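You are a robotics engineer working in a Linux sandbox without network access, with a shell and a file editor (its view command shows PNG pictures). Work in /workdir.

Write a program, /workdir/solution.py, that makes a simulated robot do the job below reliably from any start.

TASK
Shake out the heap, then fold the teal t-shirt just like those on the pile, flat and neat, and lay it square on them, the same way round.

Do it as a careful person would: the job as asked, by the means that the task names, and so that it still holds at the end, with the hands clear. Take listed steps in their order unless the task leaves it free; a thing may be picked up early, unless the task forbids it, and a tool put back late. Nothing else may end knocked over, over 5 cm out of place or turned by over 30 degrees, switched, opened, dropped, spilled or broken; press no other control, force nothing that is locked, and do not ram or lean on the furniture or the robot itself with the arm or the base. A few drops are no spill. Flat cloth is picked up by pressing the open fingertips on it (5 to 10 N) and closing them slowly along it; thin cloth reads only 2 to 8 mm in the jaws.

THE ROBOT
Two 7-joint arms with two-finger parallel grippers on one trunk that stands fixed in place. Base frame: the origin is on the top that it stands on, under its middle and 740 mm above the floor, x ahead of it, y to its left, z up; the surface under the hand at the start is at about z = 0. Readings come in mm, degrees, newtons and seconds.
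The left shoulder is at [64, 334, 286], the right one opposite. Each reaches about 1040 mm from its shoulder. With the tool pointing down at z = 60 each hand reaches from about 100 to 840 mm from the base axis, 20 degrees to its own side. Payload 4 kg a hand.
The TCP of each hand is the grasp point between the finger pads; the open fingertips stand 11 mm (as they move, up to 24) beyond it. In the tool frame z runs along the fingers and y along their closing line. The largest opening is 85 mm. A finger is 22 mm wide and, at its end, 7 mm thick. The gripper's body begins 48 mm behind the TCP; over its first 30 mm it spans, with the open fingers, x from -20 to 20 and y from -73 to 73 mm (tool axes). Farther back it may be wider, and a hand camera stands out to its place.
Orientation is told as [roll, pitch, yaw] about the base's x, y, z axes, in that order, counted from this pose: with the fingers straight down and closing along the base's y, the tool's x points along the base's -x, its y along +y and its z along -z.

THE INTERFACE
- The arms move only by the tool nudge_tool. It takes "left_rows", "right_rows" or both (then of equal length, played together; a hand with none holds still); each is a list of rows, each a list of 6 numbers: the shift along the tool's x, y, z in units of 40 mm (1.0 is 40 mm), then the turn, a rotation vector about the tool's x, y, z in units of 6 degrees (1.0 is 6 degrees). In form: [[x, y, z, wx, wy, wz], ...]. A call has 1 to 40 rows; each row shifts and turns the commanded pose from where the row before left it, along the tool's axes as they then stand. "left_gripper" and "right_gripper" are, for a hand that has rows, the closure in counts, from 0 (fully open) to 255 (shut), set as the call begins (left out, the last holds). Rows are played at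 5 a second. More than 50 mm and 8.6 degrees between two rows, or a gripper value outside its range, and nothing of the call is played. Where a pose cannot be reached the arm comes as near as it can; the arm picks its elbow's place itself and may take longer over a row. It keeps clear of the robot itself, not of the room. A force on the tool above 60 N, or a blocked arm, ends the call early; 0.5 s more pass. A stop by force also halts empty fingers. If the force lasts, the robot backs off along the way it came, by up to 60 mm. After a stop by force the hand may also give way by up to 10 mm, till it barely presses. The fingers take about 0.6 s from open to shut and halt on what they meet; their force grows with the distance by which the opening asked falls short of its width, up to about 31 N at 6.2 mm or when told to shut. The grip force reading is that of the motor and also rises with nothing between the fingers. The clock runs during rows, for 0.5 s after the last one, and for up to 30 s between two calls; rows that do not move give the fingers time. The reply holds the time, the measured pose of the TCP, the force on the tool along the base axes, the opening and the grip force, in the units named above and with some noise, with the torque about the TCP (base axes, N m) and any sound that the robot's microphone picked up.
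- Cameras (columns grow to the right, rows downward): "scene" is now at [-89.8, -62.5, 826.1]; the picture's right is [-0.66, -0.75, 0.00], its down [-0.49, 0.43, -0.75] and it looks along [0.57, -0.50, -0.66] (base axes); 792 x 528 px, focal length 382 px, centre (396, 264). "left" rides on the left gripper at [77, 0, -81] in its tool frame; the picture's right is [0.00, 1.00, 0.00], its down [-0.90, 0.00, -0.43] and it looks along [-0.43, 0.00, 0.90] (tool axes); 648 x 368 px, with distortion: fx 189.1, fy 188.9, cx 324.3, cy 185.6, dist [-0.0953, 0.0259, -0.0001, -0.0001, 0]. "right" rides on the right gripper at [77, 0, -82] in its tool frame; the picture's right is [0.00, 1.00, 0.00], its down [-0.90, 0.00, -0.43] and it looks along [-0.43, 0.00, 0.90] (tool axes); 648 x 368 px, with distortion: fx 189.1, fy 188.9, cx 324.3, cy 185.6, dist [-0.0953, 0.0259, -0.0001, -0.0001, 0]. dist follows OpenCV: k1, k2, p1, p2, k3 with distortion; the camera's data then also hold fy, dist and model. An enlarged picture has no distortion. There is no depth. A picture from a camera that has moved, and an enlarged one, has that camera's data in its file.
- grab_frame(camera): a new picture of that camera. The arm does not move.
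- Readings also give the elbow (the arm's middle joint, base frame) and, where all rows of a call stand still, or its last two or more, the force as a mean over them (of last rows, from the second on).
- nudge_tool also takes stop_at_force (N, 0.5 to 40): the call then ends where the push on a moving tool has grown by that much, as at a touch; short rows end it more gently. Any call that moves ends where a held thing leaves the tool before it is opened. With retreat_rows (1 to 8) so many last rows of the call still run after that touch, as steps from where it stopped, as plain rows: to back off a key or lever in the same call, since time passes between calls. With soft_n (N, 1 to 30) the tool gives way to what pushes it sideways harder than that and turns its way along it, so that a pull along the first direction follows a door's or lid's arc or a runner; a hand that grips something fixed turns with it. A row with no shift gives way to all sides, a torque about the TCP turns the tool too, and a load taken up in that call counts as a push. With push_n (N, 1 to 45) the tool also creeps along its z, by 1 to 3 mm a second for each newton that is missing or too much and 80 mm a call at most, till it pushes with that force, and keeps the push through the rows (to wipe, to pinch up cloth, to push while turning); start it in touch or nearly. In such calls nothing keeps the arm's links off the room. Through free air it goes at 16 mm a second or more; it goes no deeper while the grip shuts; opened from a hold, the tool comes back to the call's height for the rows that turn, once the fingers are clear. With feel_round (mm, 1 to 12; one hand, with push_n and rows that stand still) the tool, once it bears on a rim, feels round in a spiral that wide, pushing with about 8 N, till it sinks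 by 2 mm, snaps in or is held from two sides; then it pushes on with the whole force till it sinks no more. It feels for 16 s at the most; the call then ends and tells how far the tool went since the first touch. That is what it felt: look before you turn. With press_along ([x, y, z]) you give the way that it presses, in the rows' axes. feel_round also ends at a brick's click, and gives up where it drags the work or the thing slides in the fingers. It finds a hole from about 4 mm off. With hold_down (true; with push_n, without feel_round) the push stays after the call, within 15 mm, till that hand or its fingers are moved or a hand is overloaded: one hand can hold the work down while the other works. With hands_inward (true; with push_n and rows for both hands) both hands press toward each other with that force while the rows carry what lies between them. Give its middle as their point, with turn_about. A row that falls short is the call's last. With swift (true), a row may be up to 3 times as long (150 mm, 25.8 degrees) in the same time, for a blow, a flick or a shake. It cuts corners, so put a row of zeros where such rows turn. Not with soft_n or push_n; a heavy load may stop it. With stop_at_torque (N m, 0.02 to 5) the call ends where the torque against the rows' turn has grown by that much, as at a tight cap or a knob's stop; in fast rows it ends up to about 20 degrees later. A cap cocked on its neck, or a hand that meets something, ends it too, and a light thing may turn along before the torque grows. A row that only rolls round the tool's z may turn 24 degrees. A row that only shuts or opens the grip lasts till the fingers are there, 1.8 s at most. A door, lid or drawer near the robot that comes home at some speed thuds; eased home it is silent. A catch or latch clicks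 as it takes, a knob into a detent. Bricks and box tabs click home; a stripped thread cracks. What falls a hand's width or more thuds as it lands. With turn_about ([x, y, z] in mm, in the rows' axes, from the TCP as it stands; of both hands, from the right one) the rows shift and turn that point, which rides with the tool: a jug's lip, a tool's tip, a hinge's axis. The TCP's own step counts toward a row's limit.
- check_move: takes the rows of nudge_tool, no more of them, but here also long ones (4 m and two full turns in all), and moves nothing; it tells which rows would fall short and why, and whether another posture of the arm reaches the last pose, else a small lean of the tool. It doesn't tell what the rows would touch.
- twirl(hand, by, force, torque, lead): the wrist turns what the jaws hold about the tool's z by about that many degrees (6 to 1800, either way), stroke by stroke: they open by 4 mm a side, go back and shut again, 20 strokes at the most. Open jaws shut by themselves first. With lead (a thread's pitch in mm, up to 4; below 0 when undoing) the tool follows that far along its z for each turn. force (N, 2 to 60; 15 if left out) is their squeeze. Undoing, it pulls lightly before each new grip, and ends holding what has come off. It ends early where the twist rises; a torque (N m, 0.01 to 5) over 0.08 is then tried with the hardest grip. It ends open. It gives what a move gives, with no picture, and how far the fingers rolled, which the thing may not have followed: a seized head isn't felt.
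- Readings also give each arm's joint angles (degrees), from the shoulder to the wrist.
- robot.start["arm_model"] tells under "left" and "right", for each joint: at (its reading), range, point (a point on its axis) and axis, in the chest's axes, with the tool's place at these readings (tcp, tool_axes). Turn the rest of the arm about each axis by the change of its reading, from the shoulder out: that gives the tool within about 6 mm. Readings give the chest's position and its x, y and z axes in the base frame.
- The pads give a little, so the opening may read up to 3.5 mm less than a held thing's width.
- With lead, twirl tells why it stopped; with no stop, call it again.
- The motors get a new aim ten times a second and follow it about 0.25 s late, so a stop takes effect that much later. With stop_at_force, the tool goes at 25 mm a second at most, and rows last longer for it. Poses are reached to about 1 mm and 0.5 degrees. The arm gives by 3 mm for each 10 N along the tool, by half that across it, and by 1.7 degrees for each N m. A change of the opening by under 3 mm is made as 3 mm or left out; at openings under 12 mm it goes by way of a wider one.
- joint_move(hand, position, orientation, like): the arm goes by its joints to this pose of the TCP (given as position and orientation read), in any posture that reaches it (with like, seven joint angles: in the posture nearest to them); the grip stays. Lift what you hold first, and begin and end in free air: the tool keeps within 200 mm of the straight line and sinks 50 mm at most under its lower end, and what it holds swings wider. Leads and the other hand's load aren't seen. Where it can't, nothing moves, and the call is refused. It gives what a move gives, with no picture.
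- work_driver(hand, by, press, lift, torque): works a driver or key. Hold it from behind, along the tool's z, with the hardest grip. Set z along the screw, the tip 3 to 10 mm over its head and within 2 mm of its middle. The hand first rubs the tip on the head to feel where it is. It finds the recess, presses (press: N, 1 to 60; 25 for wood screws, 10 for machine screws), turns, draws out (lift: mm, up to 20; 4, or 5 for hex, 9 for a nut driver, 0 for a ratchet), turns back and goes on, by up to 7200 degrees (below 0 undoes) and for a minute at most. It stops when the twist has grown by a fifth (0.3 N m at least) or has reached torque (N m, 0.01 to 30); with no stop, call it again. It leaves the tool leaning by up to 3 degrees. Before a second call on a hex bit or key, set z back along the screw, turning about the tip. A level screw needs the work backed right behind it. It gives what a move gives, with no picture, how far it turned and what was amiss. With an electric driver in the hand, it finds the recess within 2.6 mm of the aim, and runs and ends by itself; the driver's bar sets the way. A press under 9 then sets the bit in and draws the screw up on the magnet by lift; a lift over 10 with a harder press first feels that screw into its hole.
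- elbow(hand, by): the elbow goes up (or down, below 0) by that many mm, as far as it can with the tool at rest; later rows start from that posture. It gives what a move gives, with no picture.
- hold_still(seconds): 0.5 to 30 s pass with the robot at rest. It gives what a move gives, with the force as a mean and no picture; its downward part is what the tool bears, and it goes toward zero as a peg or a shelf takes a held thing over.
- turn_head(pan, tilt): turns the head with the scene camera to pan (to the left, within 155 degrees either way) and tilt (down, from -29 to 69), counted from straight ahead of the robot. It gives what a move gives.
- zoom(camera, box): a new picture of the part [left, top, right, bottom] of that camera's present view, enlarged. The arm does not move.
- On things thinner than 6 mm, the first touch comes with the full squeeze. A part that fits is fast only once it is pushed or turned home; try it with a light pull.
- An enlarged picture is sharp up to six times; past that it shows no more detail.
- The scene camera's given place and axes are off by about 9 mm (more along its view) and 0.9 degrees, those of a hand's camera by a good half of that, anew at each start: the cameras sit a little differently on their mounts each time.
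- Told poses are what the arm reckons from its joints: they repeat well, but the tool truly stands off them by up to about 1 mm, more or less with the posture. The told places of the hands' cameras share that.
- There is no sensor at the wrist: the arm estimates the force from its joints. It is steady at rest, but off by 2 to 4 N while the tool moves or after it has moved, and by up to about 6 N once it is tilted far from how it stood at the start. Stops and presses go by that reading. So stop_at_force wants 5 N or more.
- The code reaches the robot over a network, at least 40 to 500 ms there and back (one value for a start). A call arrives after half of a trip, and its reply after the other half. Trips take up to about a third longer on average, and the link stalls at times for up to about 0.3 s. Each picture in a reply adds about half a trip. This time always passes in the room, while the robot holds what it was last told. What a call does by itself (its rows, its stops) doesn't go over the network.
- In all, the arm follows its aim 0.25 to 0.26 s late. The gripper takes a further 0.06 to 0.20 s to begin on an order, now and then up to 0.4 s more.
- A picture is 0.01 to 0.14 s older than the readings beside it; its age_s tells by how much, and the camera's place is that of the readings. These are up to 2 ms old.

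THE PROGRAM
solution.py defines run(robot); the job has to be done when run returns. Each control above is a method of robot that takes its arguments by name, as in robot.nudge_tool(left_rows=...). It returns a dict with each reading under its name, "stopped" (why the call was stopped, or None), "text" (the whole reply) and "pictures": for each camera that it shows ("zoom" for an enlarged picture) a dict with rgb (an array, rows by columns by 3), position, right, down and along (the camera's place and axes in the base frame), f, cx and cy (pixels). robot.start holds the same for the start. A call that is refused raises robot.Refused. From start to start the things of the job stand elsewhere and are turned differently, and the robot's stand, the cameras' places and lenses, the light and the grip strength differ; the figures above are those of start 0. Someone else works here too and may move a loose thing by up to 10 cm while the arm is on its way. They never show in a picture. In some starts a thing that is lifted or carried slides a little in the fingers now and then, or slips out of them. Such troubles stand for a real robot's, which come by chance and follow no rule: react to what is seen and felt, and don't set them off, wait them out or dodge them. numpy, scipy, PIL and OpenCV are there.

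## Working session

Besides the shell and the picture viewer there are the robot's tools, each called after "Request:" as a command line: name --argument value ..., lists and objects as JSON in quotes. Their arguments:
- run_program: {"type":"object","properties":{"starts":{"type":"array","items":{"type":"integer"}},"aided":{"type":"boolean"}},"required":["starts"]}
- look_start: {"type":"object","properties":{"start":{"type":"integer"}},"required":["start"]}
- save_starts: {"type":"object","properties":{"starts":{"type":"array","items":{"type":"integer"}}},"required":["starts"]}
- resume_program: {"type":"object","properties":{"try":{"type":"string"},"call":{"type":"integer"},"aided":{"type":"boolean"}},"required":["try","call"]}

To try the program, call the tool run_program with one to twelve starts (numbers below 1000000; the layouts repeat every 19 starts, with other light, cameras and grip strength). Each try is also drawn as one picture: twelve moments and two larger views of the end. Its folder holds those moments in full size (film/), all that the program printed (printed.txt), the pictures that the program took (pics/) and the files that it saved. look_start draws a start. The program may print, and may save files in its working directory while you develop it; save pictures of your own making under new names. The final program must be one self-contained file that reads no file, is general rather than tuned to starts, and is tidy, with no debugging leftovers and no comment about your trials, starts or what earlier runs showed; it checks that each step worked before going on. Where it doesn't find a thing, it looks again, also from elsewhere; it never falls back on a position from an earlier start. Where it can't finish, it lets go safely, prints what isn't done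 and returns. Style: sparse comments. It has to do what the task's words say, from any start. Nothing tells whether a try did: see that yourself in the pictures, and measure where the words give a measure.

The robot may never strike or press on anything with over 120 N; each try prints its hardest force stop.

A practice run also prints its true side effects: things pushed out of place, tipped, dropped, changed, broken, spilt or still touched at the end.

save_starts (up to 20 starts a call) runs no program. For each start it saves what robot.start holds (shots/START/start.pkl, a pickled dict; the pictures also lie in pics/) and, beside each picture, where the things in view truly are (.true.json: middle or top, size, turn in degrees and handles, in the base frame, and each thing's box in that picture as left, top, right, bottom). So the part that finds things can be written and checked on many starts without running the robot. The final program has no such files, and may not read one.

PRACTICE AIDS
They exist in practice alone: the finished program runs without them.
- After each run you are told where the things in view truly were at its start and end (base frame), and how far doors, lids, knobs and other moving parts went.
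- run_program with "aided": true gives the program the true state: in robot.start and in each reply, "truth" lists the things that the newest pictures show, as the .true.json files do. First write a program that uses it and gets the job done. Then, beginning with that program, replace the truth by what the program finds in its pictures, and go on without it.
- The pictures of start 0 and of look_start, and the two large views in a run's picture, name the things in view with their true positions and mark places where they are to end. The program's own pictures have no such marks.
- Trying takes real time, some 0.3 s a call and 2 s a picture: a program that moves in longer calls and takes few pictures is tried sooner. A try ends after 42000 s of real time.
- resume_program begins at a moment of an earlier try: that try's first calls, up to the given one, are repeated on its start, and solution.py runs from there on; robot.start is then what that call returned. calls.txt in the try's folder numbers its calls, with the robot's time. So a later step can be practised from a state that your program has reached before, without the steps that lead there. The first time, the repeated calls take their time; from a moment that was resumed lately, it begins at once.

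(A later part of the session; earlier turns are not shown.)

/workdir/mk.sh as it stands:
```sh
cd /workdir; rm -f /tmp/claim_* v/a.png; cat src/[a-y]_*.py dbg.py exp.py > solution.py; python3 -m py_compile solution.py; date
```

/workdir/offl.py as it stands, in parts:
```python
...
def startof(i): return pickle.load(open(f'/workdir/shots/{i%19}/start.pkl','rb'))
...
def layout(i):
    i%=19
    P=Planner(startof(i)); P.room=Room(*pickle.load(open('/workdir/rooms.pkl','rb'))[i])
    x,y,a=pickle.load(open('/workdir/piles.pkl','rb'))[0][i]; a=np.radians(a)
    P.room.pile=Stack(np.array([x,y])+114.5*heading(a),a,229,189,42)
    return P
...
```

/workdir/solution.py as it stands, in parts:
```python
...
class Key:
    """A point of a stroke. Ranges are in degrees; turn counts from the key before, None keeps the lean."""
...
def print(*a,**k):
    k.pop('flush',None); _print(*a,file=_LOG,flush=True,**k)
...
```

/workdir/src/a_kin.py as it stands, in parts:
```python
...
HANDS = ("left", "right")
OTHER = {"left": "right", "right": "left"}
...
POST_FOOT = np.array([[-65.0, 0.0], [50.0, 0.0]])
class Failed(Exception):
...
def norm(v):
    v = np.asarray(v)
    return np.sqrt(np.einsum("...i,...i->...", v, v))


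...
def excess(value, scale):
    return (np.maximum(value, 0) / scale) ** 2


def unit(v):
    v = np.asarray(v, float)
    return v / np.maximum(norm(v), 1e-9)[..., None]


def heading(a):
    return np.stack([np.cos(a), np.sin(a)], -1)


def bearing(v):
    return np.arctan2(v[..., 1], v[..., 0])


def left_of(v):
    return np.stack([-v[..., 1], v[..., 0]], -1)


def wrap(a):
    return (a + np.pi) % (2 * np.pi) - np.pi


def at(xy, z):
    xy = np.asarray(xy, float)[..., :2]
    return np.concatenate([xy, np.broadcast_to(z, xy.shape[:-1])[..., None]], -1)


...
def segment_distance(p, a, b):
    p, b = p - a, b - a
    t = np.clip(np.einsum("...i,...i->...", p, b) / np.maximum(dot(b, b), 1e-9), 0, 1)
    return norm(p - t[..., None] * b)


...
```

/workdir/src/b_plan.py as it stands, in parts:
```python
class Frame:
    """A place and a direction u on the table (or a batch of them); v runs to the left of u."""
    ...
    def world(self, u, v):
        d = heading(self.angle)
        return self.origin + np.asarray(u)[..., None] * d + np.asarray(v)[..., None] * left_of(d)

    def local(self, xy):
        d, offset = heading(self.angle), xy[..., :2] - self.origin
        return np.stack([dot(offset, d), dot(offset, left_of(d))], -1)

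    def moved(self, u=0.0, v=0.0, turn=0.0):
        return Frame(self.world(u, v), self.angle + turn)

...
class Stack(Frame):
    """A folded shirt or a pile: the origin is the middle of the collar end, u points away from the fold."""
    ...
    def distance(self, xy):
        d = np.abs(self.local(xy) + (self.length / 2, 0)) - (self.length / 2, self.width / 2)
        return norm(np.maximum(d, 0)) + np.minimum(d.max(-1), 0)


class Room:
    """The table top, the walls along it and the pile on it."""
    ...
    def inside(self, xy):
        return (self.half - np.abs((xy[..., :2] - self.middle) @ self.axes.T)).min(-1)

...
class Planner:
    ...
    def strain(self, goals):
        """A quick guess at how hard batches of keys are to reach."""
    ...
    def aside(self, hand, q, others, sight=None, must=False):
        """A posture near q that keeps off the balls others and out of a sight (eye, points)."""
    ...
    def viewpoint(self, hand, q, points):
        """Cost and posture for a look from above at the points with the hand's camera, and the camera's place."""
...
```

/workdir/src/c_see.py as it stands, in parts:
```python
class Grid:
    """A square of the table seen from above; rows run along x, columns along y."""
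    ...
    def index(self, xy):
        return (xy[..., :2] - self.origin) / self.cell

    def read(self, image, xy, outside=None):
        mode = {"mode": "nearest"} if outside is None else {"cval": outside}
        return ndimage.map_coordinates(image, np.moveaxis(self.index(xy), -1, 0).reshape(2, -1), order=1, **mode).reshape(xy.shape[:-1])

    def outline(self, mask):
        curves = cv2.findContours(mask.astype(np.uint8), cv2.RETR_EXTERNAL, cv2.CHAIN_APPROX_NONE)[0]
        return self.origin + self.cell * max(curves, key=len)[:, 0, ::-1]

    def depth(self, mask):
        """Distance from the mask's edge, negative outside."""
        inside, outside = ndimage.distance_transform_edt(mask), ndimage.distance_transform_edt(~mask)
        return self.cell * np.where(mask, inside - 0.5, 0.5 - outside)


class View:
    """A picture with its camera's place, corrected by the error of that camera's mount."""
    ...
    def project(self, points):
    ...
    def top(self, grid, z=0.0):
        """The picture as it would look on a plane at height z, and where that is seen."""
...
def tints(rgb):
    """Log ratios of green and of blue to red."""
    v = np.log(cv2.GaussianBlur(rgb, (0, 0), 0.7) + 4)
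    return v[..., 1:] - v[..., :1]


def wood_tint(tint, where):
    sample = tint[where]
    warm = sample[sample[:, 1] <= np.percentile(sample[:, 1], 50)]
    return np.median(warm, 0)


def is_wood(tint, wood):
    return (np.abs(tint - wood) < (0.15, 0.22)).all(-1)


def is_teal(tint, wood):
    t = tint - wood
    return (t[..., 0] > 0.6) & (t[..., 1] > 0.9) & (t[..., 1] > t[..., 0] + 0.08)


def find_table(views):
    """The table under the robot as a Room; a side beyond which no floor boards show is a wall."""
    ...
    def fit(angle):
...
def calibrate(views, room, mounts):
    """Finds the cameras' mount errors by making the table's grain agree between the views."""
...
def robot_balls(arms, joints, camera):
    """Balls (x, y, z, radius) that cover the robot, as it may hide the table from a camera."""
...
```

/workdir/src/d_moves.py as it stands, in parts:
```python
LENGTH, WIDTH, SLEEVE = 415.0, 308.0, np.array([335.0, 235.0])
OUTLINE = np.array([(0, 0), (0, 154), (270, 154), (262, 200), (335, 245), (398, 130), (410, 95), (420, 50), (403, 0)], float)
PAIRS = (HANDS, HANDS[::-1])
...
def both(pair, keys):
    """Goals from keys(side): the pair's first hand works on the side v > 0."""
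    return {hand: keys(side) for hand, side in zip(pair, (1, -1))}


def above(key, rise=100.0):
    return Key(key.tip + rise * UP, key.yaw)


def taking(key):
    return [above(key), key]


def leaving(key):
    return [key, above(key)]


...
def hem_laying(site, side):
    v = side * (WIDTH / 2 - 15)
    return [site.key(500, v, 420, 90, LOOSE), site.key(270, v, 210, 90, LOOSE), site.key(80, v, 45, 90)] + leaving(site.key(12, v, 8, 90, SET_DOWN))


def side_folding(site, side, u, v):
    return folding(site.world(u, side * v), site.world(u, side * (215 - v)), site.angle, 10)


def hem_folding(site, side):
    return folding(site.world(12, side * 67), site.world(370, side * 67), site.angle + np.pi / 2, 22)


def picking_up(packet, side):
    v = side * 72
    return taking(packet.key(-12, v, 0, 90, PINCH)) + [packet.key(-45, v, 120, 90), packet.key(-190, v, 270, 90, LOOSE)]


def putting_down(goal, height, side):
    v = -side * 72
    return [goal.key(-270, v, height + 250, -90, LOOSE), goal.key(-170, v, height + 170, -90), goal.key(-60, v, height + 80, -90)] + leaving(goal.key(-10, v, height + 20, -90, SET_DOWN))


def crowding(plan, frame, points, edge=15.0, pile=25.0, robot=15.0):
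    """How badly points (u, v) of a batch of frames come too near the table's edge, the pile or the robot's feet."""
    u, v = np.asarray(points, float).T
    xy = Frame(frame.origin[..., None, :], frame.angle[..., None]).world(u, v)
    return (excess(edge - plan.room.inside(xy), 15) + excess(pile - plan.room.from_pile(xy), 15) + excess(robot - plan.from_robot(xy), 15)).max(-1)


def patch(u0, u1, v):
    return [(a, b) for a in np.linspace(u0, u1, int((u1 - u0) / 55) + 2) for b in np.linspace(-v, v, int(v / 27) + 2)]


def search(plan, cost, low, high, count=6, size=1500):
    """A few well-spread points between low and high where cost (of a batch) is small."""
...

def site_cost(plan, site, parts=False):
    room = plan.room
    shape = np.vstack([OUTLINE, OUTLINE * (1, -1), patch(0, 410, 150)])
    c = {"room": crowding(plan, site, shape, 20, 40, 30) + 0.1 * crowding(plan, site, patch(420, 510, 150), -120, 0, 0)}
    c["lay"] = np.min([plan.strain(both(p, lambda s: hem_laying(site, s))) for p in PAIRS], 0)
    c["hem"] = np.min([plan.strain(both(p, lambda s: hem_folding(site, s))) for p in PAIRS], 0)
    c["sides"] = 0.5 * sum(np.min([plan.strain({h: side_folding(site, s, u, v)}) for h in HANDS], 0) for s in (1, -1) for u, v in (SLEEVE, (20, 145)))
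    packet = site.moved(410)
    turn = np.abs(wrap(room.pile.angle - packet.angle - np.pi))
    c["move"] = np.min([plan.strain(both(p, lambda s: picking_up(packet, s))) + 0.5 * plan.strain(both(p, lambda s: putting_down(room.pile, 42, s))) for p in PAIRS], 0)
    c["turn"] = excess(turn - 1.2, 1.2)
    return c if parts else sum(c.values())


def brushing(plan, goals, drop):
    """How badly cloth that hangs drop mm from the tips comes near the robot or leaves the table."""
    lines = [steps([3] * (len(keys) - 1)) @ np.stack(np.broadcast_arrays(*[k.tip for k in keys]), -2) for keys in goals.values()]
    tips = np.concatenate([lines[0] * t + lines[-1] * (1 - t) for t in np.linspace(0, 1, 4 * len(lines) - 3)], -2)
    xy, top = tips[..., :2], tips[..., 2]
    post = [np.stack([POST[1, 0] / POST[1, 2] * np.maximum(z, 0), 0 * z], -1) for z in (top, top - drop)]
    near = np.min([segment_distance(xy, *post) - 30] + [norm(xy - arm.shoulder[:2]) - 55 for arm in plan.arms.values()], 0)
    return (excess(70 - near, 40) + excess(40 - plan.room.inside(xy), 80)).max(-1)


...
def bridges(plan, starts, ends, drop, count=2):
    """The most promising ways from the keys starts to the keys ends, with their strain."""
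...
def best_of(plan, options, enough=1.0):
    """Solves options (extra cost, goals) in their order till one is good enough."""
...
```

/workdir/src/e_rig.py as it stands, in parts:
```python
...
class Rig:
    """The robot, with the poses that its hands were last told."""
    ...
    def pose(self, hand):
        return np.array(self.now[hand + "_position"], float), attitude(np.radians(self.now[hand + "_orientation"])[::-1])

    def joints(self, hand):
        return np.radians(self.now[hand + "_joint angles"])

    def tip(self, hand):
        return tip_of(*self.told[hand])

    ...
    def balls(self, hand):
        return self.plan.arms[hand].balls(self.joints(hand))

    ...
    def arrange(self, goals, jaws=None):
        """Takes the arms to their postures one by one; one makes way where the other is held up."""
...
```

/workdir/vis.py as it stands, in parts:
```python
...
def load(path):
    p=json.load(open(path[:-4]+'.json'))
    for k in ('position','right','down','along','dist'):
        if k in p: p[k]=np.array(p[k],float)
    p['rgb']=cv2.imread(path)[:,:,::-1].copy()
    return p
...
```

```bash
cd /workdir && cat > src/f_shape.py <<'E'


def disc(radius):
    n = 2 * int(radius) + 1
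    return cv2.getStructuringElement(cv2.MORPH_ELLIPSE, (n, n))


def pile_cover(pile, view, grid, z):
    """The cells that the pile covers or hides in a view's plane at height z."""
    eye = view.frame()[0]
    corners = pile.world(np.array([8, 8, -pile.length - 8, -pile.length - 8]), np.array([1, -1, -1, 1]) * (pile.width / 2 + 8))
    points = np.vstack([eye[:2] + (corners - eye[:2]) * (eye[2] - z) / (eye[2] - h) for h in (0, pile.height)])
    hull = cv2.convexHull(grid.index(points)[:, ::-1].round().astype(np.int32))
    return cv2.fillConvexPoly(np.zeros((grid.n, grid.n), np.uint8), hull, 1) > 0


class Sight:
    """A teal thing as it shows from above, on a plane at height z: the largest, or the one nearest to a point."""

    def __init__(self, view, wood, room, middle, z, near=None, reach=440, cell=2.0):
        self.view, self.z = view, z
        self.grid = grid = Grid(middle, reach, cell)
        self.rgb, seen = view.top(grid, z)
        tint = tints(self.rgb)
        free = room.inside(grid.xy) > -30
        covered = pile_cover(room.pile, view, grid, z) if room.pile and near is None else np.zeros_like(free)
        teal = cv2.morphologyEx((is_teal(tint, wood) & free & ~covered).astype(np.uint8), cv2.MORPH_OPEN, disc(1))
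        if teal.sum() * cell ** 2 < 5000:
            raise LookupError
        light = self.rgb.mean(-1)
        around = cv2.morphologyEx(teal, cv2.MORPH_CLOSE, disc(40 / cell)) > 0
        pale = around & seen & ~covered & (tint[..., 1] - wood[1] > 0.3) & (light > 1.6 * np.median(light[teal > 0]))
        cloth = cv2.morphologyEx(teal | pale, cv2.MORPH_CLOSE, disc(2))
        _, labels, stats, centres = cv2.connectedComponentsWithStats(cloth)
        areas = stats[1:, cv2.CC_STAT_AREA] * cell ** 2
        merit = areas if near is None else -norm(centres[1:, ::-1] - grid.index(near)) - 1e4 * (areas < 5000)
        self.mask = ndimage.binary_fill_holes(labels == 1 + merit.argmax())
        self.ink = pale & self.mask
        self.unknown = ~self.mask & (covered | (~seen & ~is_wood(tint, wood)))
        self.depth = grid.depth(self.mask)
        self.outline = grid.outline(self.mask)
        self.area, self.inked = self.mask.sum() * cell ** 2, self.ink.sum() * cell ** 2
        self.middle = grid.xy[self.mask].mean(0)
        self.blind = grid.read(cv2.dilate(self.unknown.astype(np.float32), disc(3)), self.outline) > 0.5

    def inset(self, xy):
        return self.grid.read(self.depth, xy)

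    def tips(self, radius=36, blunt=0.44):
        """Points that stick out of the outline: place, way into the cloth, and share of cloth around them."""
        k = disc(radius / self.grid.cell).astype(np.float32)
        sums = [self.grid.read(cv2.filter2D(self.mask * w.astype(np.float32), -1, k / k.sum()), self.outline)
                for w in (np.ones_like(self.depth), self.grid.xy[..., 0], self.grid.xy[..., 1])]
        share, inward = sums[0], unit(np.stack(sums[1:], -1) / sums[0][:, None] - self.outline)
        lowest = ndimage.minimum_filter1d(share, int(radius / self.grid.cell) + 1, mode="wrap")
        return [(self.outline[i], inward[i], share[i]) for i in np.flatnonzero((share == lowest) & (share < blunt) & ~self.blind)]

    def hems(self):
        """Edges that look like the hem, best first: misfit, frame (u into the cloth) and corners (v > 0 first)."""
        found, tips = [], self.tips(28, 0.43)
        for i, j in zip(*np.triu_indices(len(tips), 1)):
            a, b = tips[i][0], tips[j][0]
            span = norm(a - b)
            if not 235 < span < 335:
                continue
            if left_of(b - a) @ (tips[i][1] + tips[j][1]) < 0:
                a, b = b, a
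            frame = Frame((a + b) / 2, bearing(left_of(b - a)))
            t = np.linspace(-0.45, 0.45, 19)
            edge = np.abs(self.inset(frame.world(0 * t, span * t))).clip(0, 30).mean()
            sides = [np.abs(self.inset(frame.world(50 + 100 * t, s * span / 2 + 0 * t))).clip(0, 25).mean() for s in (1, -1)]
            found.append((edge + 0.4 * sum(sides) + abs(span - 303) / 6, frame, np.array([a, b])))
        return sorted(found, key=lambda f: f[0])


def as_stack(sight, height):
    """The seen thing as a folded shirt with its print away from the collar, and how well a rectangle fits it."""
    (x, y), (a, b), angle = cv2.minAreaRect(sight.outline.astype(np.float32))
    middle, angle = np.array([x, y]), np.radians(angle)
    ink = sight.grid.xy[sight.ink].mean(0) - middle if sight.inked > 300 else heading(angle + np.pi / 2 * (b > a))
    turns = int(np.argmin([ink @ heading(angle + k * np.pi / 2) for k in range(4)]))
    angle += turns * np.pi / 2
    for _ in range(2):
        u, v = Frame(middle, angle).local(sight.outline).T
        lines = [np.polyfit(u[side], v[side], 1) for side in ((np.abs(u) < 0.7 * u.max()) & (v * s > 0) for s in (1, -1))]
        angle += np.arctan(np.mean([line[0] for line in lines]))
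    u, v = Frame(middle, angle).local(sight.outline).T
    fold, collar = np.median(u[(np.abs(v) < 0.7 * v.max()) & (u < 0)]), np.percentile(u, 99)
    width = lines[0][1] - lines[1][1]
    stack = Stack(Frame(middle, angle).world(collar, (lines[0][1] + lines[1][1]) / 2), angle, collar - fold, width, height)
    return stack, np.abs(stack.distance(sight.outline)).mean()


def dense(points, step=8.0):
    along = np.r_[0, np.cumsum(norm(np.diff(points, axis=0)))]
    return np.stack([np.interp(np.arange(0, along[-1], step), along, c) for c in points.T], -1)


class Flat:
    """The spread shirt's outline laid over what is seen, and how far each part is off it."""

    EDGE = np.vstack([dense(OUTLINE), dense(OUTLINE) * (1, -1)])

    def __init__(self, sight):
        u, v = self.EDGE.T
        weight = np.where(np.abs(v) > 160, 0.3, 1.0)

        def misfit(x):
            return weight * sight.inset(Frame(x[:2], x[2]).world(u - 230, v))

        guesses = [np.r_[sight.middle, a] for a in np.radians(np.arange(0, 360, 15))]
        guesses = sorted(guesses, key=lambda x: np.abs(misfit(x)).mean())[:6]
        x = min((optimize.least_squares(misfit, x, loss="cauchy", f_scale=6, x_scale=(1, 1, 0.005), max_nfev=30) for x in guesses), key=lambda r: r.cost).x
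        self.frame = Frame(x[:2], x[2]).moved(-230)
        off = sight.inset(self.frame.world(u, v))
        sleeve = (np.abs(v) > 135) & (u > 255)
        self.body = np.abs(off[~sleeve]).max()
        self.rough = np.abs(off[~sleeve]).mean()
        inner = self.frame.local(sight.grid.xy[sight.mask])
        self.sleeves = [((inner[:, 1] * s > 160) & (inner[:, 0] > 200)).sum() * sight.grid.cell ** 2 for s in (1, -1)]
E
cat > src/g_job.py <<'E'


PILE_HEIGHT = 42.0
ROUGH = (60, 35, 14)


class Job:
    def __init__(self, robot):
        self.rig = Rig(robot)
        self.plan = self.rig.plan
        self.mounts = {camera: np.zeros(6) for camera in ("scene",) + HANDS}
        self.wood, self.close_views = {}, []

    def view(self, camera, picture=None):
        picture = picture or self.rig.call("grab_frame", camera=camera)["pictures"][camera]
        return View(picture, camera, self.mounts, robot_balls(self.plan.arms, {h: self.rig.joints(h) for h in HANDS}, camera))

    def learn_wood(self, view):
        grid = Grid(view.frame()[0], 600, 6.0)
        rgb, seen = view.top(grid)
        tint, where = tints(rgb), seen & (self.plan.room.inside(grid.xy) > 20)
        if where.sum() > 500:
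            self.wood[view.camera] = wood_tint(tint, where)
        return self.wood[view.camera]

    def look_round(self):
        views = []
        for pan in (-145, -70, 0, 70, 145):
            self.rig.call("turn_head", pan=pan, tilt=62)
            views.append(self.view("scene"))
        self.rig.call("turn_head", pan=0, tilt=62)
        return views

    def teal_places(self, views):
        grid = Grid((0, 0), 1100, 6.0)
        teal = sum(is_teal(tints(v.top(grid, 20)[0]), self.learn_wood(v)) for v in views) * (self.plan.room.inside(grid.xy) > 0) > 0
        _, _, stats, centres = cv2.connectedComponentsWithStats(cv2.morphologyEx(teal.astype(np.uint8), cv2.MORPH_OPEN, disc(1)))
        return [grid.origin + grid.cell * c[::-1] for s, c in zip(stats[1:], centres[1:]) if s[cv2.CC_STAT_AREA] * grid.cell ** 2 > 3000]

    def overlook(self, points, hands=HANDS):
        """Brings a hand's camera over the points; gives its picture."""
        rig, points = self.rig, at(points, 0)
        for cost, q, eye, hand in sorted((self.plan.viewpoint(h, rig.joints(h), points) + (h,) for h in hands), key=lambda o: o[0]):
            other = OTHER[hand]
            try:
                rig.arrange({hand: q, other: self.plan.aside(other, rig.joints(other), self.plan.arms[hand].balls(q)[None], (eye, points))})
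            except Failed:
                continue
            return self.view(hand)
        raise Failed("no camera could be brought over the table")

    def enlarge(self, view, points):
        uv, (h, w) = view.project(points), view.rgb.shape[:2]
        low, high = np.maximum(uv.min(0) - 14, 0), np.minimum(uv.max(0) + 14, (w, h))
        box = [int(c) for c in np.r_[low, high]]
        return self.view(view.camera, self.rig.call("zoom", camera=view.camera, box=box)["pictures"]["zoom"])

    def look(self, points, z, pile=False, hands=HANDS):
        """The shirt (or the pile), expected within the points, from above."""
        for _ in range(3):
            wide = self.overlook(points, hands)
            wood, middle = self.learn_wood(wide), points.mean(0)
            rough = Sight(wide, wood, self.plan.room, middle, z, middle if pile else None, 600, 4.0)
            points = dense(rough.outline, 40)
            if norm(rough.middle - wide.frame()[0][:2]) < 230 and rough.blind.mean() < 0.3:
                break
        close = self.enlarge(wide, at(rough.outline, z))
        self.close_views.append(close)
        return Sight(close, wood, self.plan.room, rough.middle, z, rough.middle if pile else None)

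    def survey(self):
        views = [self.view("scene", self.rig.robot.start["pictures"]["scene"])] + self.look_round()
        self.plan.room = find_table(views)
        calibrate(views, self.plan.room, self.mounts)
        self.plan.room = room = find_table(views)
        sights = [self.look(ring(place, 150), PILE_HEIGHT, True) for place in self.teal_places(views)]
        if len(sights) < 2:
            raise Failed("the heap and the pile were not both found")
        fits = [as_stack(s, PILE_HEIGHT) for s in sights]
        order = np.argsort([fit[1] + 10 * (s.inked < 1000) for s, fit in zip(sights, fits)])
        room.pile, heap = fits[order[0]][0], sights[order[1]]
        self.sites = best_sites(self.plan, heap.middle)
        bare = self.sites[0][1].world(200, 0)
        for hand in HANDS:
            wide = self.overlook(ring(bare, 200), [hand])
            self.learn_wood(wide)
            self.close_views.append(self.enlarge(wide, at(ring(bare, 260), 0)))
        calibrate(views + self.close_views, room, self.mounts)
        room.pile = as_stack(self.look(ring(room.pile.middle, 150), PILE_HEIGHT, True), PILE_HEIGHT)[0]
        return self.look(ring(heap.middle, 150), 15)

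    def carry(self, starts, places, drop, **options):
        """Takes the cloth by one of starts and lays it by one of places (cost, keys per hand); gives where it was led."""
        plan, ways = self.plan, []
        for extra, start in starts:
            for cost, end in places:
                if set(end) == set(start):
                    ways.append((extra + cost + float(plan.strain(start)) + wringing(start, end), extra + cost, start, end))
        found = [(extra + 0.3 * strain, goals) for _, extra, start, end in sorted(ways, key=lambda w: w[0])[:5] for strain, goals in bridges(plan, start, end, drop)]
        best = best_of(plan, sorted(found, key=lambda f: f[0]))
        if best is None or best.fault > 0:
            return None
        return self.rig.perform(best, **options), np.array([k.tip[:2] for s in best.values() for k in s.keys[-5:]])

    def trail(self, sight):
        """Lifts the shirt by a tip, shakes it and trails it out on the table."""
        plan, starts, places = self.plan, [], []
        for point, inward, share in sight.tips():
            key = Key(at(point + 14 * inward, 0), bearing(inward) + np.pi / 2, ROUGH)
            starts += [(12 * share + plan.rng.random(), {h: taking(key) + [Key(at(key.tip + at(40 * inward, 0), 330), key.yaw, FREE, 300.0)]}) for h in HANDS]
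        for hand in HANDS:
            places += [(c, {hand: trailing(line)}) for c, line in trail_lines(plan, hand, self.sites[0][1])]
        return self.carry(starts, places, 500, jaws=45)

    def stretch(self, sight):
        """Lifts the shirt by two far tips and lays it down between them."""
        tips, pairs = sight.tips(), []
        for i, j in zip(*np.triu_indices(len(tips), 1)):
            pairs.append((-norm(tips[i][0] - tips[j][0]) / 40 + 10 * (tips[i][2] + tips[j][2]), tips[i], tips[j]))
        _, a, b = min(pairs, key=lambda p: p[0])
        span = norm(a[0] - b[0]) - 28
        if span < 340:
            return None
        keys = [Key(at(p + 14 * inward, 0), bearing(inward) + np.pi / 2, ROUGH) for p, inward, _ in (a, b)]
        starts = [(0, {h: taking(k) + [Key(at(k.tip, 260), bearing(a[0] - b[0]) + np.pi / 2 + np.pi * round((k.yaw - bearing(a[0] - b[0])) / np.pi - 0.5), LOOSE, 300.0)]
                       for h, k in zip(pair, keys)}) for pair in PAIRS]
        places = [(c, both(pair, lambda s: spreading(frame, s, span))) for pair in PAIRS for c, frame in spread_places(self.plan, pair, span, self.sites[0][1])]
        return self.carry(starts, places, 350, jaws=45)

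    def hang_by_hem(self, frame, corners, turn_over):
        """Lifts the shirt by the hem's corners and lays it at a site, the other side up if told."""
        starts = []
        for pair in PAIRS:
            start = both(pair, lambda s: hem_lifting(frame, frame.local(corners[(1 - s) // 2]), s))
            for cost, site in self.sites:
                for flip in (False, True) if turn_over is None else (turn_over,):
                    end = both(pair[::-1] if flip else pair, lambda s: hem_laying(site, s))
                    starts.append((cost + float(self.plan.strain(start) + self.plan.strain(end)) * 0.5 + wringing(start, end), cost, start, end))
        found = [(0.5 * cost + 0.3 * strain, goals) for _, cost, start, end in sorted(starts, key=lambda w: w[0])[:5] for strain, goals in bridges(self.plan, start, end, 420)]
        best = best_of(self.plan, sorted(found, key=lambda f: f[0]))
        if best.fault > 0:
            return None
        return self.rig.perform(best, jaws=36), np.array([k.tip[:2] for s in best.values() for k in s.keys[-5:]])
E
python3 - <<'E'
s=open('/workdir/src/d_moves.py').read()
s=s.replace('''def side_folding(''','''def hem_lifting(hem, corner, side):
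    u, v = corner[0] + 13, corner[1] - 15 * side
    return taking(hem.key(u, v, -1, 90, (20, 35, 14))) + [hem.key(u + 15, v, 90, 90), hem.key(u + 120, side * (WIDTH / 2 - 15), 380, 90, LOOSE, 300.0)]


def trailing(line):
    shakes = [line.key(u, 0, z, 90, None, 520.0) for u, z in ((70, 440), (-50, 500), (70, 440), (-50, 500))]
    return [line.key(0, 0, 500, 90, FREE)] + shakes + [line.key(20, 0, 440, 90, LOOSE), line.key(280, 0, 190, 90, LOOSE, 300.0), line.key(440, 0, 50, 90)] + leaving(line.key(530, 0, 15, 90, SET_DOWN))


def spreading(place, side, span):
    v = side * span / 2
    return [place.key(330, v, 400, 90, LOOSE), place.key(400, v, 320, 90), place.key(280, v, 210, 90, LOOSE), place.key(110, v, 70, 90)] + leaving(place.key(0, v, 15, 90, (60, 50, 30)))


def side_folding(''')
s=s[:s.index('def site_cost')]+s[s.index('def brushing'):]
s+='''

def ring(middle, radius):
    return middle[:2] + radius * heading(np.arange(12) * np.pi / 6)


def wringing(starts, ends):
    """Cost of how far the cloth is carried and turned between two sets of keys."""
    a, b = np.array([k[-1].tip for k in starts.values()]), np.array([ends[h][0].tip for h in starts])
    return float(norm(a.mean(0) - b.mean(0)) / 600 + excess(abs(wrap(bearing(a[0] - a[-1]) - bearing(b[0] - b[-1]))) - 0.8, 1.0))


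def frames(plan, cost, middle, reach, count=3, size=900):
    """Frames within reach of middle where cost (of a batch of frames) is small."""
    found = search(plan, lambda x: cost(Frame(x[:, :2], x[:, 2])), np.r_[middle - reach, -3.3], np.r_[middle + reach, 3.3], count, size)
    return [(c, Frame(x[:2], x[2])) for c, x in found]


def easiest(plan, keys):
    return np.min([plan.strain(both(pair, keys)) for pair in PAIRS], 0)


def trail_lines(plan, hand, site):
    def cost(middle):
        line = middle.moved(-280)
        ends = easiest(plan, lambda s: taking(line.key(280 + 240 * s, 0, 0, 90, PINCH)))
        return (crowding(plan, line, patch(20, 550, 50), 60, 60, 50) + 0.5 * plan.strain({hand: trailing(line)}) + ends
                + brushing(plan, {hand: trailing(line)[:6]}, 500) + (norm(middle.origin - site.world(210, 0)) / 250) ** 2)
    return [(c, f.moved(-280)) for c, f in frames(plan, cost, site.world(210, 0), 400, 2)]


def spread_places(plan, pair, span, site):
    def cost(middle):
        place = middle.moved(-160)
        goals = both(pair, lambda s: spreading(place, s, span))
        hem = easiest(plan, lambda s: taking(place.key(280, 140 * s, 0, 90, PINCH)))
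        return (crowding(plan, place, patch(0, 60, span / 2 + 15) + patch(60, 340, 170), 40, 45, 35) + 0.5 * plan.strain(goals) + hem
                + 0.3 * brushing(plan, goals, 300) + (norm(middle.origin - site.world(210, 0)) / 250) ** 2)
    return [(c, f.moved(-160)) for c, f in frames(plan, cost, site.world(210, 0), 400, 2)]


def best_sites(plan, heap):
    """Places to fold the shirt at, with their cost, that all later steps can be done from."""
    pile = plan.room.pile
    shape = np.vstack([OUTLINE, OUTLINE * (1, -1), patch(0, 410, 150)])

    def cost(middle):
        site, packet = middle.moved(-210), middle.moved(200)
        sides = sum(np.min([plan.strain({h: side_folding(site, s, u, v)}) for h in HANDS], 0) for s in (1, -1) for u, v in (SLEEVE, (20, 145)))
        across = excess(110 - segment_distance(POST_FOOT.mean(0), middle.origin, pile.middle), 60) + excess(110 - segment_distance(POST_FOOT.mean(0), middle.origin, heap), 110)
        return (crowding(plan, site, shape, 22, 40, 30) + 0.1 * crowding(plan, site, patch(420, 510, 150), -120, 0, 0) + across
                + 0.5 * (easiest(plan, lambda s: hem_laying(site, s)) + easiest(plan, lambda s: hem_folding(site, s)) + sides)
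                + easiest(plan, lambda s: picking_up(packet, s)) + excess(np.abs(wrap(pile.angle - packet.angle - np.pi)) - 1.2, 1.5))

    sites = []
    for c, middle in frames(plan, cost, np.zeros(2), 850, 12, 4000):
        site = middle.moved(-210)
        if len(sites) == 5 or any(norm(site.origin - s.origin) < 60 and abs(wrap(site.angle - s.angle)) < 0.3 for _, s in sites):
            continue
        tasks = [[(0, both(p, lambda s: keys(site, s))) for p in PAIRS] for keys in (hem_laying, hem_folding)]
        tasks.append([(0.1 * strain, goals) for p in PAIRS for strain, goals in
                      bridges(plan, both(p, lambda s: picking_up(site.moved(410), s)), both(p, lambda s: putting_down(pile, pile.height, s)), 230, 1)])
        total = sum(best_of(plan, sorted(t, key=lambda o: float(plan.strain(o[1])))).total for t in tasks)
        if total < 100:
            sites.append((c + total, site))
    if not sites:
        raise Failed("there is no room to fold the shirt")
    return sorted(sites, key=lambda s: s[0])
'''
open('/workdir/src/d_moves.py','w').write(s)
E
cat > dbg.py <<'E'

import pickle, time, sys, os, traceback
np.set_printoptions(precision=1,suppress=True,linewidth=170)
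T0=time.time()
_LOG=open('log.txt','w')
_print=print
def log(*a): _print('%5.0f'%(time.time()-T0),*a,file=_LOG,flush=True)
class D: truth=None; n=0; calls=0
def shirt_truth():
    t=[t for t in D.truth or [] if t['name']=='teal t-shirt']
    return t[0] if t else None
_call=Rig.call
def call(self,name,**a):
    D.calls+=1
    try: r=_call(self,name,**a)
    except self.robot.Refused as e:
        log('  refused',name,str(e)[:200]); raise
    if r.get('truth'): D.truth=r['truth']
    if r.get('stopped'): log('  stopped',D.calls,name,r['stopped'])
    return r
Rig.call=call
_play=Rig.play
def play(self,poses,jaws=None,**o):
    ok=_play(self,poses,jaws,**o)
    if not ok: log('  short',D.calls,[(h,(self.pose(h)[0]-poses[h][0][-1]).round()) for h in poses],self.now['text'][:300].replace('\n',' | '))
    return ok
Rig.play=play
_perform=Rig.perform
def perform(self,plan,**o):
    log(' perform at call',D.calls,'t %.0f'%self.now['time_s'],'cost %.1f'%plan.cost,*['%s %s>%s'%(h[0],s.tips[1].round(),s.tips[-2].round()) for h,s in plan.items()])
    ok=_perform(self,plan,**o); log(' done',ok,'call',D.calls,'t %.0f'%self.now['time_s']); return ok
Rig.perform=perform
_jaws=Rig.jaws
def jaws(self,hands,opening,**o):
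    before=[self.now[h+'_opening'] for h in hands]; F=[self.now[h+'_contact_force'][2] for h in hands]
    ok=_jaws(self,hands,opening,**o); log('  jaws',opening,before,'>',[self.now[h+'_opening'] for h in hands],'Fz',F,[self.now[h+'_contact_force'][2] for h in hands]); return ok
Rig.jaws=jaws
_travel=Rig.travel
def travel(self,hand,goal,jaws=None):
    ok=_travel(self,hand,goal,jaws); off=np.degrees(np.abs(self.joints(hand)-goal).max())
    if not ok or off>8: log('  travel',hand,ok,'off %.0f'%off,np.degrees(self.joints(hand)).round(),np.degrees(goal).round())
    return ok
Rig.travel=travel
_look=Job.look
def look(self,points,z,pile=False,hands=HANDS):
    s=_look(self,points,z,pile,hands); D.n+=1
    t=shirt_truth()
    log('look',D.n,'call',D.calls,s.view.camera,'mid',s.middle,'area %.0f ink %.0f blind %.2f'%(s.area,s.inked,s.blind.mean()),'eye',s.view.frame()[0].round(), '' if not t else 'top %s open %s'%(t.get('top_z'),t.get('lies_open')))
    pic=dict(s.view.picture); pic['rgb']=np.array(pic['rgb'])
    pickle.dump(dict(pic=pic,cam=s.view.camera,mounts=dict(self.mounts),balls=s.view.balls,wood=self.wood[s.view.camera],z=z,mid=s.middle,pile=pile,truth=D.truth,call=D.calls,
                     room=room_data(self.plan.room)),open('look%02d.pkl'%D.n,'wb'))
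    return s
Job.look=look
def room_data(r):
    p=r.pile
    return (r.middle,r.axes,r.half,r.walls),p and (p.origin,float(p.angle),p.length,p.width,p.height)
def save_state(job):
    pickle.dump(dict(room=room_data(job.plan.room),mounts=job.mounts,wood=job.wood,sites=[(c,s.origin,float(s.angle)) for c,s in job.sites],arm_model=job.rig.robot.start['arm_model']),open('state.pkl','wb'))
def resumed(robot,folder):
    S=pickle.load(open('/workdir/runs/'+folder+'/state.pkl','rb'))
    robot.start=dict(robot.hold_still(seconds=0.5),arm_model=S['arm_model'])
    job=Job(robot); job.plan.room=Room(*S['room'][0]); job.plan.room.pile=Stack(*S['room'][1]); job.mounts.update(S['mounts']); job.wood=S['wood']
    job.sites=[(c,Frame(o,a)) for c,o,a in S['sites']]; save_state(job)
    return job
def variant():
    for i in range(100):
        try: os.close(os.open('/tmp/claim_%d'%i,os.O_CREAT|os.O_EXCL)); log('variant',i); return i
        except FileExistsError: pass
def guarded(f):
    def run(robot):
        try: f(robot)
        except Exception: log(traceback.format_exc()); _print('ERR',traceback.format_exc()[-300:])
    return run
E
cat > exp.py <<'E'
@guarded
def run(robot):
    job=Job(robot)
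    s=job.survey(); save_state(job)
    p=job.plan.room.pile
    log('pile',p.middle,np.degrees(p.angle).round(1),round(p.length),round(p.width),[(t['centre'],t['yaw']+90) for t in D.truth or [] if 'folded' in t['name']])
    log('mounts',*[np.r_[m[:3],np.degrees(m[3:])] for m in job.mounts.values()])
    log('sites',[(round(c,1),f.world(210,0).round(),np.degrees(f.angle).round()) for c,f in job.sites])
    last=None
    for step in range(5):
        r=None
        if step:
            hems=s.hems(); f=Flat(s)
            log('hems',[round(h[0],1) for h in hems[:3]],'flat %.0f %.1f'%(f.body,f.rough),np.round(f.sleeves))
            if f.body<22 and min(f.sleeves)>3000 and s.inked<300: log('FLAT'); break
            if hems and hems[0][0]<20:
                last='hem'; r=job.hang_by_hem(hems[0][1],hems[0][2],(s.inked>1000) if f.rough<12 else None)
            if r is None and last!='stretch':
                last='stretch'; r=job.stretch(s)
        if r is None:
            last='trail'; r=job.trail(s)
        log('op',last,r and r[0])
        if r is None: break
        s=job.look(ring(r[1].mean(0),260) if r[0] else ring(s.middle,260),8)
E
./mk.sh; cat > t9.py <<'E'
from offl import *
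for i in (0,4,14):
    P=layout(i); H=np.array(pickle.load(open('piles.pkl','rb'))[1][i][:2]); t=time.time()
    S=best_sites(P,H); print(i,[(round(c,1),f.world(210,0).round(),np.degrees(f.angle).round()) for c,f in S],time.time()-t)
    for h in HANDS: print(h,[(round(c,1),f.world(280,0).round(),np.degrees(f.angle).round()) for c,f in trail_lines(P,h,S[0][1])],time.time()-t)
    for p in PAIRS: print(p,[(round(c,1),f.world(160,0).round(),np.degrees(f.angle).round()) for c,f in spread_places(P,p,470,S[0][1])],time.time()-t)
    q={h:np.radians(startof(i)[h+'_joint angles']) for h in HANDS}
    for X in (H,P.room.pile.middle,S[0][1].world(210,0)):
        for h in HANDS:
            c,qq,eye=P.viewpoint(h,q[h],at(ring(X,220),0)); print(h,X,round(c,1),eye,np.degrees(qq).round(),np.degrees(P.aside(OTHER[h],q[OTHER[h]],P.arms[h].balls(qq)[None],(eye,at(ring(X,220),0)))).round())
    print(time.time()-t)
E
OMP_NUM_THREADS=1 python3 t9.py | sed 's/np.float64//g;s/array//g'
```

```text
0 [((2.4), ([ 511., -328.]), (-165.0)), ((2.9), ([ 551., -296.]), (23.0)), ((3.3), ([ 428., -370.]), (9.0)), ((4.8), ([ 537., -309.]), (-142.0)), ((4.9), ([ 487., -438.]), (32.0))] 5.125020265579224
left [((0.5), ([ 495., -256.]), (-131.0)), ((0.7), ([ 463., -305.]), (-131.0))] 5.185168266296387
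right [((0.0), ([ 517., -302.]), (68.0)), ((0.1), ([ 565., -302.]), (77.0))] 5.242800235748291
('left', 'right') [((0.3), ([ 450., -363.]), (24.0)), ((0.3), ([ 499., -361.]), (32.0))] 5.360911846160889
('right', 'left') [((0.1), ([ 519., -338.]), (-164.0)), ((0.1), ([ 529., -335.]), (189.0))] 5.478098630905151
left [ 622. -431.] 3.9 [ 495.5 -257.   546.3] [ 64.  37.  31.  40. -25.  78.  13.] [ -20.   21.   23.   81.   -8.   80. -137.]
right [ 622. -431.] 0.4 [ 598.6 -421.7  547.1] [ -7.  19.  -4.  58.   6.  94. -28.] [ 44.  34.   1.  46.  -1.  99. 137.]
left [420.  12.] 0.4 [436.6  -4.8 525.9] [28. 17. -8. 63. -2. 97. 40.] [ -20.   21.   23.   81.   -8.   80. -137.]
right [420.  12.] 0.7 [416.9  -1.5 537.2] [27. 13. -7. 67. -5. 94. 48.] [ 59.  15. -20.  69.   9.  86.  88.]
left [ 510.7 -327.9] 2.1 [ 484.7 -246.4  531.1] [ 52.  45.   4.  17.  -8. 101.   9.] [ -20.   21.   23.   81.   -8.   80. -137.]
right [ 510.7 -327.9] 0.4 [ 517.1 -326.5  536.7] [ 24.  24.  20.  52.   0. 107. -95.] [ 44.  34.   1.  46.  -1.  99. 137.]
5.653204917907715
4 [((5.6), ([354., 344.]), (-4.0)), ((7.1), ([358., 447.]), (-3.0)), ((7.2), ([ 354., -429.]), (-0.0)), ((9.0), ([217., 207.]), (43.0)), ((10.1), ([359., 350.]), (-180.0))] 10.194741010665894
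left [((0.0), ([348., 392.]), (-61.0)), ((0.0), ([352., 372.]), (62.0))] 10.255066156387329
right [((0.7), ([247., 253.]), (25.0)), ((1.0), ([316., 367.]), (128.0))] 10.314270734786987
('left', 'right') [((0.1), ([324., 348.]), (-3.0)), ((0.3), ([314., 397.]), (1.0))] 10.427058696746826
('right', 'left') [((0.2), ([382., 386.]), (180.0)), ((0.2), ([380., 394.]), (-179.0))] 10.541204690933228
left [ 133. -587.] 7.0 [  28.3 -373.   558.9] [96. 33.  8. 40.  2. 79. 24.] [ 57.  26.  23.  82. -22.  79. -46.]
right [ 133. -587.] 0.5 [ 143.6 -582.9  531. ] [-29. -19.  14.  97.  13.  97. -56.] [ 28.  42. -18.  49.  12.  90. 138.]
left [392. -25.] 0.4 [424.4 -13.2 569.6] [ 31.  18.  -2.  54.  -8. 105.  47.] [ -13.   29.   30.   79.  -14.   76. -136.]
right [392. -25.] 0.6 [408.3 -26.6 549.4] [ 29.   8. -17.  71.   3.  95. -16.] [ 23.  32.   6.  60.   2. 100. 104.]
left [353.6 344. ] 0.6 [375.4 355.5 534.7] [  1.   3.  28.  80.  -9. 103. 106.] [ -13.   29.   30.   79.  -14.   76. -136.]
right [353.6 344. ] 1.3 [320.  277.8 517.5] [60. 37.  0. 35. -7. 94. 46.] [-20.  23. -25.  52.  12. 108.  92.]
10.717510223388672
14 [((3.1), ([-399., -104.]), (-189.0)), ((4.5), ([-391.,  -99.]), (146.0)), ((4.8), ([-411., -113.]), (123.0)), ((5.9), ([-421.,    3.]), (125.0)), ((6.8), ([-466.,  -11.]), (13.0))] 13.189074277877808
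left [((0.4), ([-438.,  -25.]), (-63.0)), ((0.4), ([-396.,   -6.]), (-86.0))] 13.247196912765503
right [((0.2), ([-387.,  -72.]), (130.0)), ((0.3), ([-355.,  -23.]), (115.0))] 13.305044889450073
('left', 'right') [((0.3), ([-447.,  -63.]), (3.0)), ((0.3), ([-442.,  -14.]), (8.0))] 13.419485092163086
('right', 'left') [((0.5), ([-418.,  -38.]), (-172.0)), ((0.6), ([-422.,  -46.]), (186.0))] 13.52987790107727
left [359. -60.] 0.6 [342.  -11.2 522.1] [ 20.  10. -19.  75.  -7.  88.  71.] [19. 29. -2. 79.  7. 85. 59.]
right [359. -60.] 0.5 [342.4 -29.  540.5] [ 18.   9. -21.  71.  -0.  98.  64.] [ -5.  11. -28.  98.   6.  72. 156.]
left [-146.  184.] 6.1 [-128.   211.4  572.2] [105. -24.  -8.  93. -11. 104.  58.] [ -2.  20. -39.  87.  12.  78. 142.]
right [-146.  184.] 6.1 [-112.6  180.4  523.5] [104.  29.  17.  47. -21. 104.  85.] [ -5.  11. -28.  98.   6.  72. 156.]
left [-399.1 -103.8] 1.5 [-380.5  -83.3  524. ] [152.  35.  16.  37.  -2. 102. -57.] [ -2.  20. -39.  87.  12.  78. 142.]
right [-399.1 -103.8] 1.3 [-415.8 -109.1  546. ] [145.  17. -16.  60.   7.  97.  -5.] [ -5.  11. -28.  98.   6.  72. 156.]
13.697419166564941bash: ./mk.sh: Permission denied
```

```bash
cd /workdir && chmod +x mk.sh && sed -i '1s/^/#!\/bin\/bash\n/' mk.sh && ./mk.sh
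```

```text
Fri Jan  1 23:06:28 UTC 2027
```

Request:
run_program --starts '[0,2,4,5,10,14]' --aided true

```text
start 0: the program ran to its end; ended at 203 s after 101 calls; force stops 0; side effects: none; picture: runs/026_start0/film.png
truly, at the start (base frame, mm): teal t-shirt middle [622.0, -431.0, 32.0], its own corners (two of the hem, then the upper outer ends) [[693.0, -396.0, 1.0], [629.0, -431.0, 1.0], [540.0, -356.0, 1.0], [701.0, -481.0, 1.0]], the middle of its top edge [535.0, -439.0, 5.0], 20% lying open; folded teal t-shirt middle [420.0, 12.0, 31.0], turned 159.0 degrees; folded teal t-shirt middle [419.0, 2.0, 10.0], turned 157.0 degrees
truly, at the end (base frame, mm): teal t-shirt middle [534.0, -288.0, 8.0], its own corners (two of the hem, then the upper outer ends) [[735.0, -416.0, 9.0], [659.0, -123.0, 28.0], [466.0, -153.0, 1.0], [499.0, -446.0, 3.0]], the middle of its top edge [344.0, -334.0, 5.0], 75% lying open; folded teal t-shirt middle [420.0, 12.0, 31.0], turned 159.0 degrees; folded teal t-shirt middle [419.0, 2.0, 10.0], turned 157.0 degrees

start 2: the program ran to its end; ended at 212 s after 99 calls; force stops 0; side effects: none; picture: runs/026_start2/film.png
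truly, at the start (base frame, mm): teal t-shirt middle [146.0, -190.0, 32.0], its own corners (two of the hem, then the upper outer ends) [[225.0, -204.0, 1.0], [152.0, -194.0, 1.0], [124.0, -82.0, 1.0], [181.0, -278.0, 1.0]], the middle of its top edge [71.0, -146.0, 5.0], 20% lying open
truly, at the end (base frame, mm): teal t-shirt middle [238.0, -160.0, 7.0], its own corners (two of the hem, then the upper outer ends) [[456.0, -56.0, 2.0], [162.0, 56.0, 12.0], [62.0, -124.0, 7.0], [400.0, -340.0, 22.0]], the middle of its top edge [259.0, -145.0, 6.0], 68% lying open

start 4: the program ran to its end; ended at 225 s after 107 calls; force stops 0; side effects: none; picture: runs/026_start4/film.png
truly, at the start (base frame, mm): teal t-shirt middle [133.0, -587.0, 32.0], its own corners (two of the hem, then the upper outer ends) [[211.0, -570.0, 1.0], [140.0, -588.0, 1.0], [72.0, -494.0, 1.0], [197.0, -655.0, 1.0]], the middle of its top edge [47.0, -574.0, 5.0], 21% lying open; folded teal t-shirt middle [392.0, -25.0, 31.0], turned 59.0 degrees; folded teal t-shirt middle [384.0, -28.0, 10.0], turned 56.0 degrees
truly, at the end (base frame, mm): teal t-shirt middle [257.0, 305.0, 13.0], its own corners (two of the hem, then the upper outer ends) [[425.0, 439.0, 12.0], [137.0, 497.0, 2.0], [199.0, 241.0, 1.0], [408.0, 258.0, 15.0]], the middle of its top edge [299.0, 164.0, 2.0], 57% lying open; folded teal t-shirt middle [392.0, -25.0, 31.0], turned 59.0 degrees; folded teal t-shirt middle [384.0, -28.0, 10.0], turned 56.0 degrees

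start 5: the program ran to its end; ended at 108 s after 54 calls; force stops 0; side effects: none; picture: runs/026_start5/film.png
truly, at the start (base frame, mm): teal t-shirt middle [196.0, -38.0, 32.0], its own corners (two of the hem, then the upper outer ends) [[188.0, 41.0, 1.0], [198.0, -31.0, 1.0], [96.0, -88.0, 1.0], [271.0, 18.0, 1.0]], the middle of its top edge [173.0, -122.0, 5.0], 21% lying open
truly, at the end (base frame, mm): teal t-shirt middle [196.0, -38.0, 32.0], its own corners (two of the hem, then the upper outer ends) [[188.0, 41.0, 1.0], [198.0, -31.0, 1.0], [96.0, -88.0, 1.0], [271.0, 18.0, 1.0]], the middle of its top edge [173.0, -122.0, 5.0], 21% lying open; folded teal t-shirt middle [-177.0, 236.0, 31.0], turned 175.0 degrees
ERR un
    s=job.survey(); save_state(job)
  File "solution.py", line 1340, in survey
    wide = self.overlook(ring(bare, 200), [hand])
  File "solution.py", line 1305, in overlook
    raise Failed("no camera could be brought over the table")
<run_path>.Failed: no camera could be brought over the table

start 10: the program ran to its end; ended at 222 s after 108 calls; force stops 0; side effects: none; picture: runs/026_start10/film.png
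truly, at the start (base frame, mm): teal t-shirt middle [485.0, -241.0, 32.0], its own corners (two of the hem, then the upper outer ends) [[545.0, -188.0, 1.0], [492.0, -239.0, 1.0], [387.0, -190.0, 1.0], [574.0, -269.0, 1.0]], the middle of its top edge [403.0, -271.0, 5.0], 20% lying open
truly, at the end (base frame, mm): teal t-shirt middle [417.0, -97.0, 6.0], its own corners (two of the hem, then the upper outer ends) [[167.0, -118.0, 3.0], [370.0, -341.0, 3.0], [594.0, -201.0, 4.0], [354.0, 130.0, 7.0]], the middle of its top edge [559.0, 37.0, 2.0], 84% lying open; folded teal t-shirt middle [213.0, 218.0, 31.0], turned 151.0 degrees; folded teal t-shirt middle [215.0, 203.0, 10.0], turned 148.0 degrees

start 14: the program ran to its end; ended at 79 s after 37 calls; force stops 0; side effects: none; picture: runs/026_start14/film.png
truly, at the start (base frame, mm): teal t-shirt middle [359.0, -60.0, 32.0], its own corners (two of the hem, then the upper outer ends) [[349.0, 19.0, 1.0], [361.0, -53.0, 1.0], [261.0, -113.0, 1.0], [432.0, -1.0, 1.0]], the middle of its top edge [338.0, -144.0, 5.0], 21% lying open
truly, at the end (base frame, mm): teal t-shirt middle [359.0, -60.0, 32.0], its own corners (two of the hem, then the upper outer ends) [[349.0, 19.0, 1.0], [361.0, -53.0, 1.0], [261.0, -113.0, 1.0], [432.0, -1.0, 1.0]], the middle of its top edge [338.0, -144.0, 5.0], 21% lying open
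ERR un
    s=job.survey(); save_state(job)
  File "solution.py", line 1340, in survey
    wide = self.overlook(ring(bare, 200), [hand])
  File "solution.py", line 1305, in overlook
    raise Failed("no camera could be brought over the table")
<run_path>.Failed: no camera could be brought over the table
```

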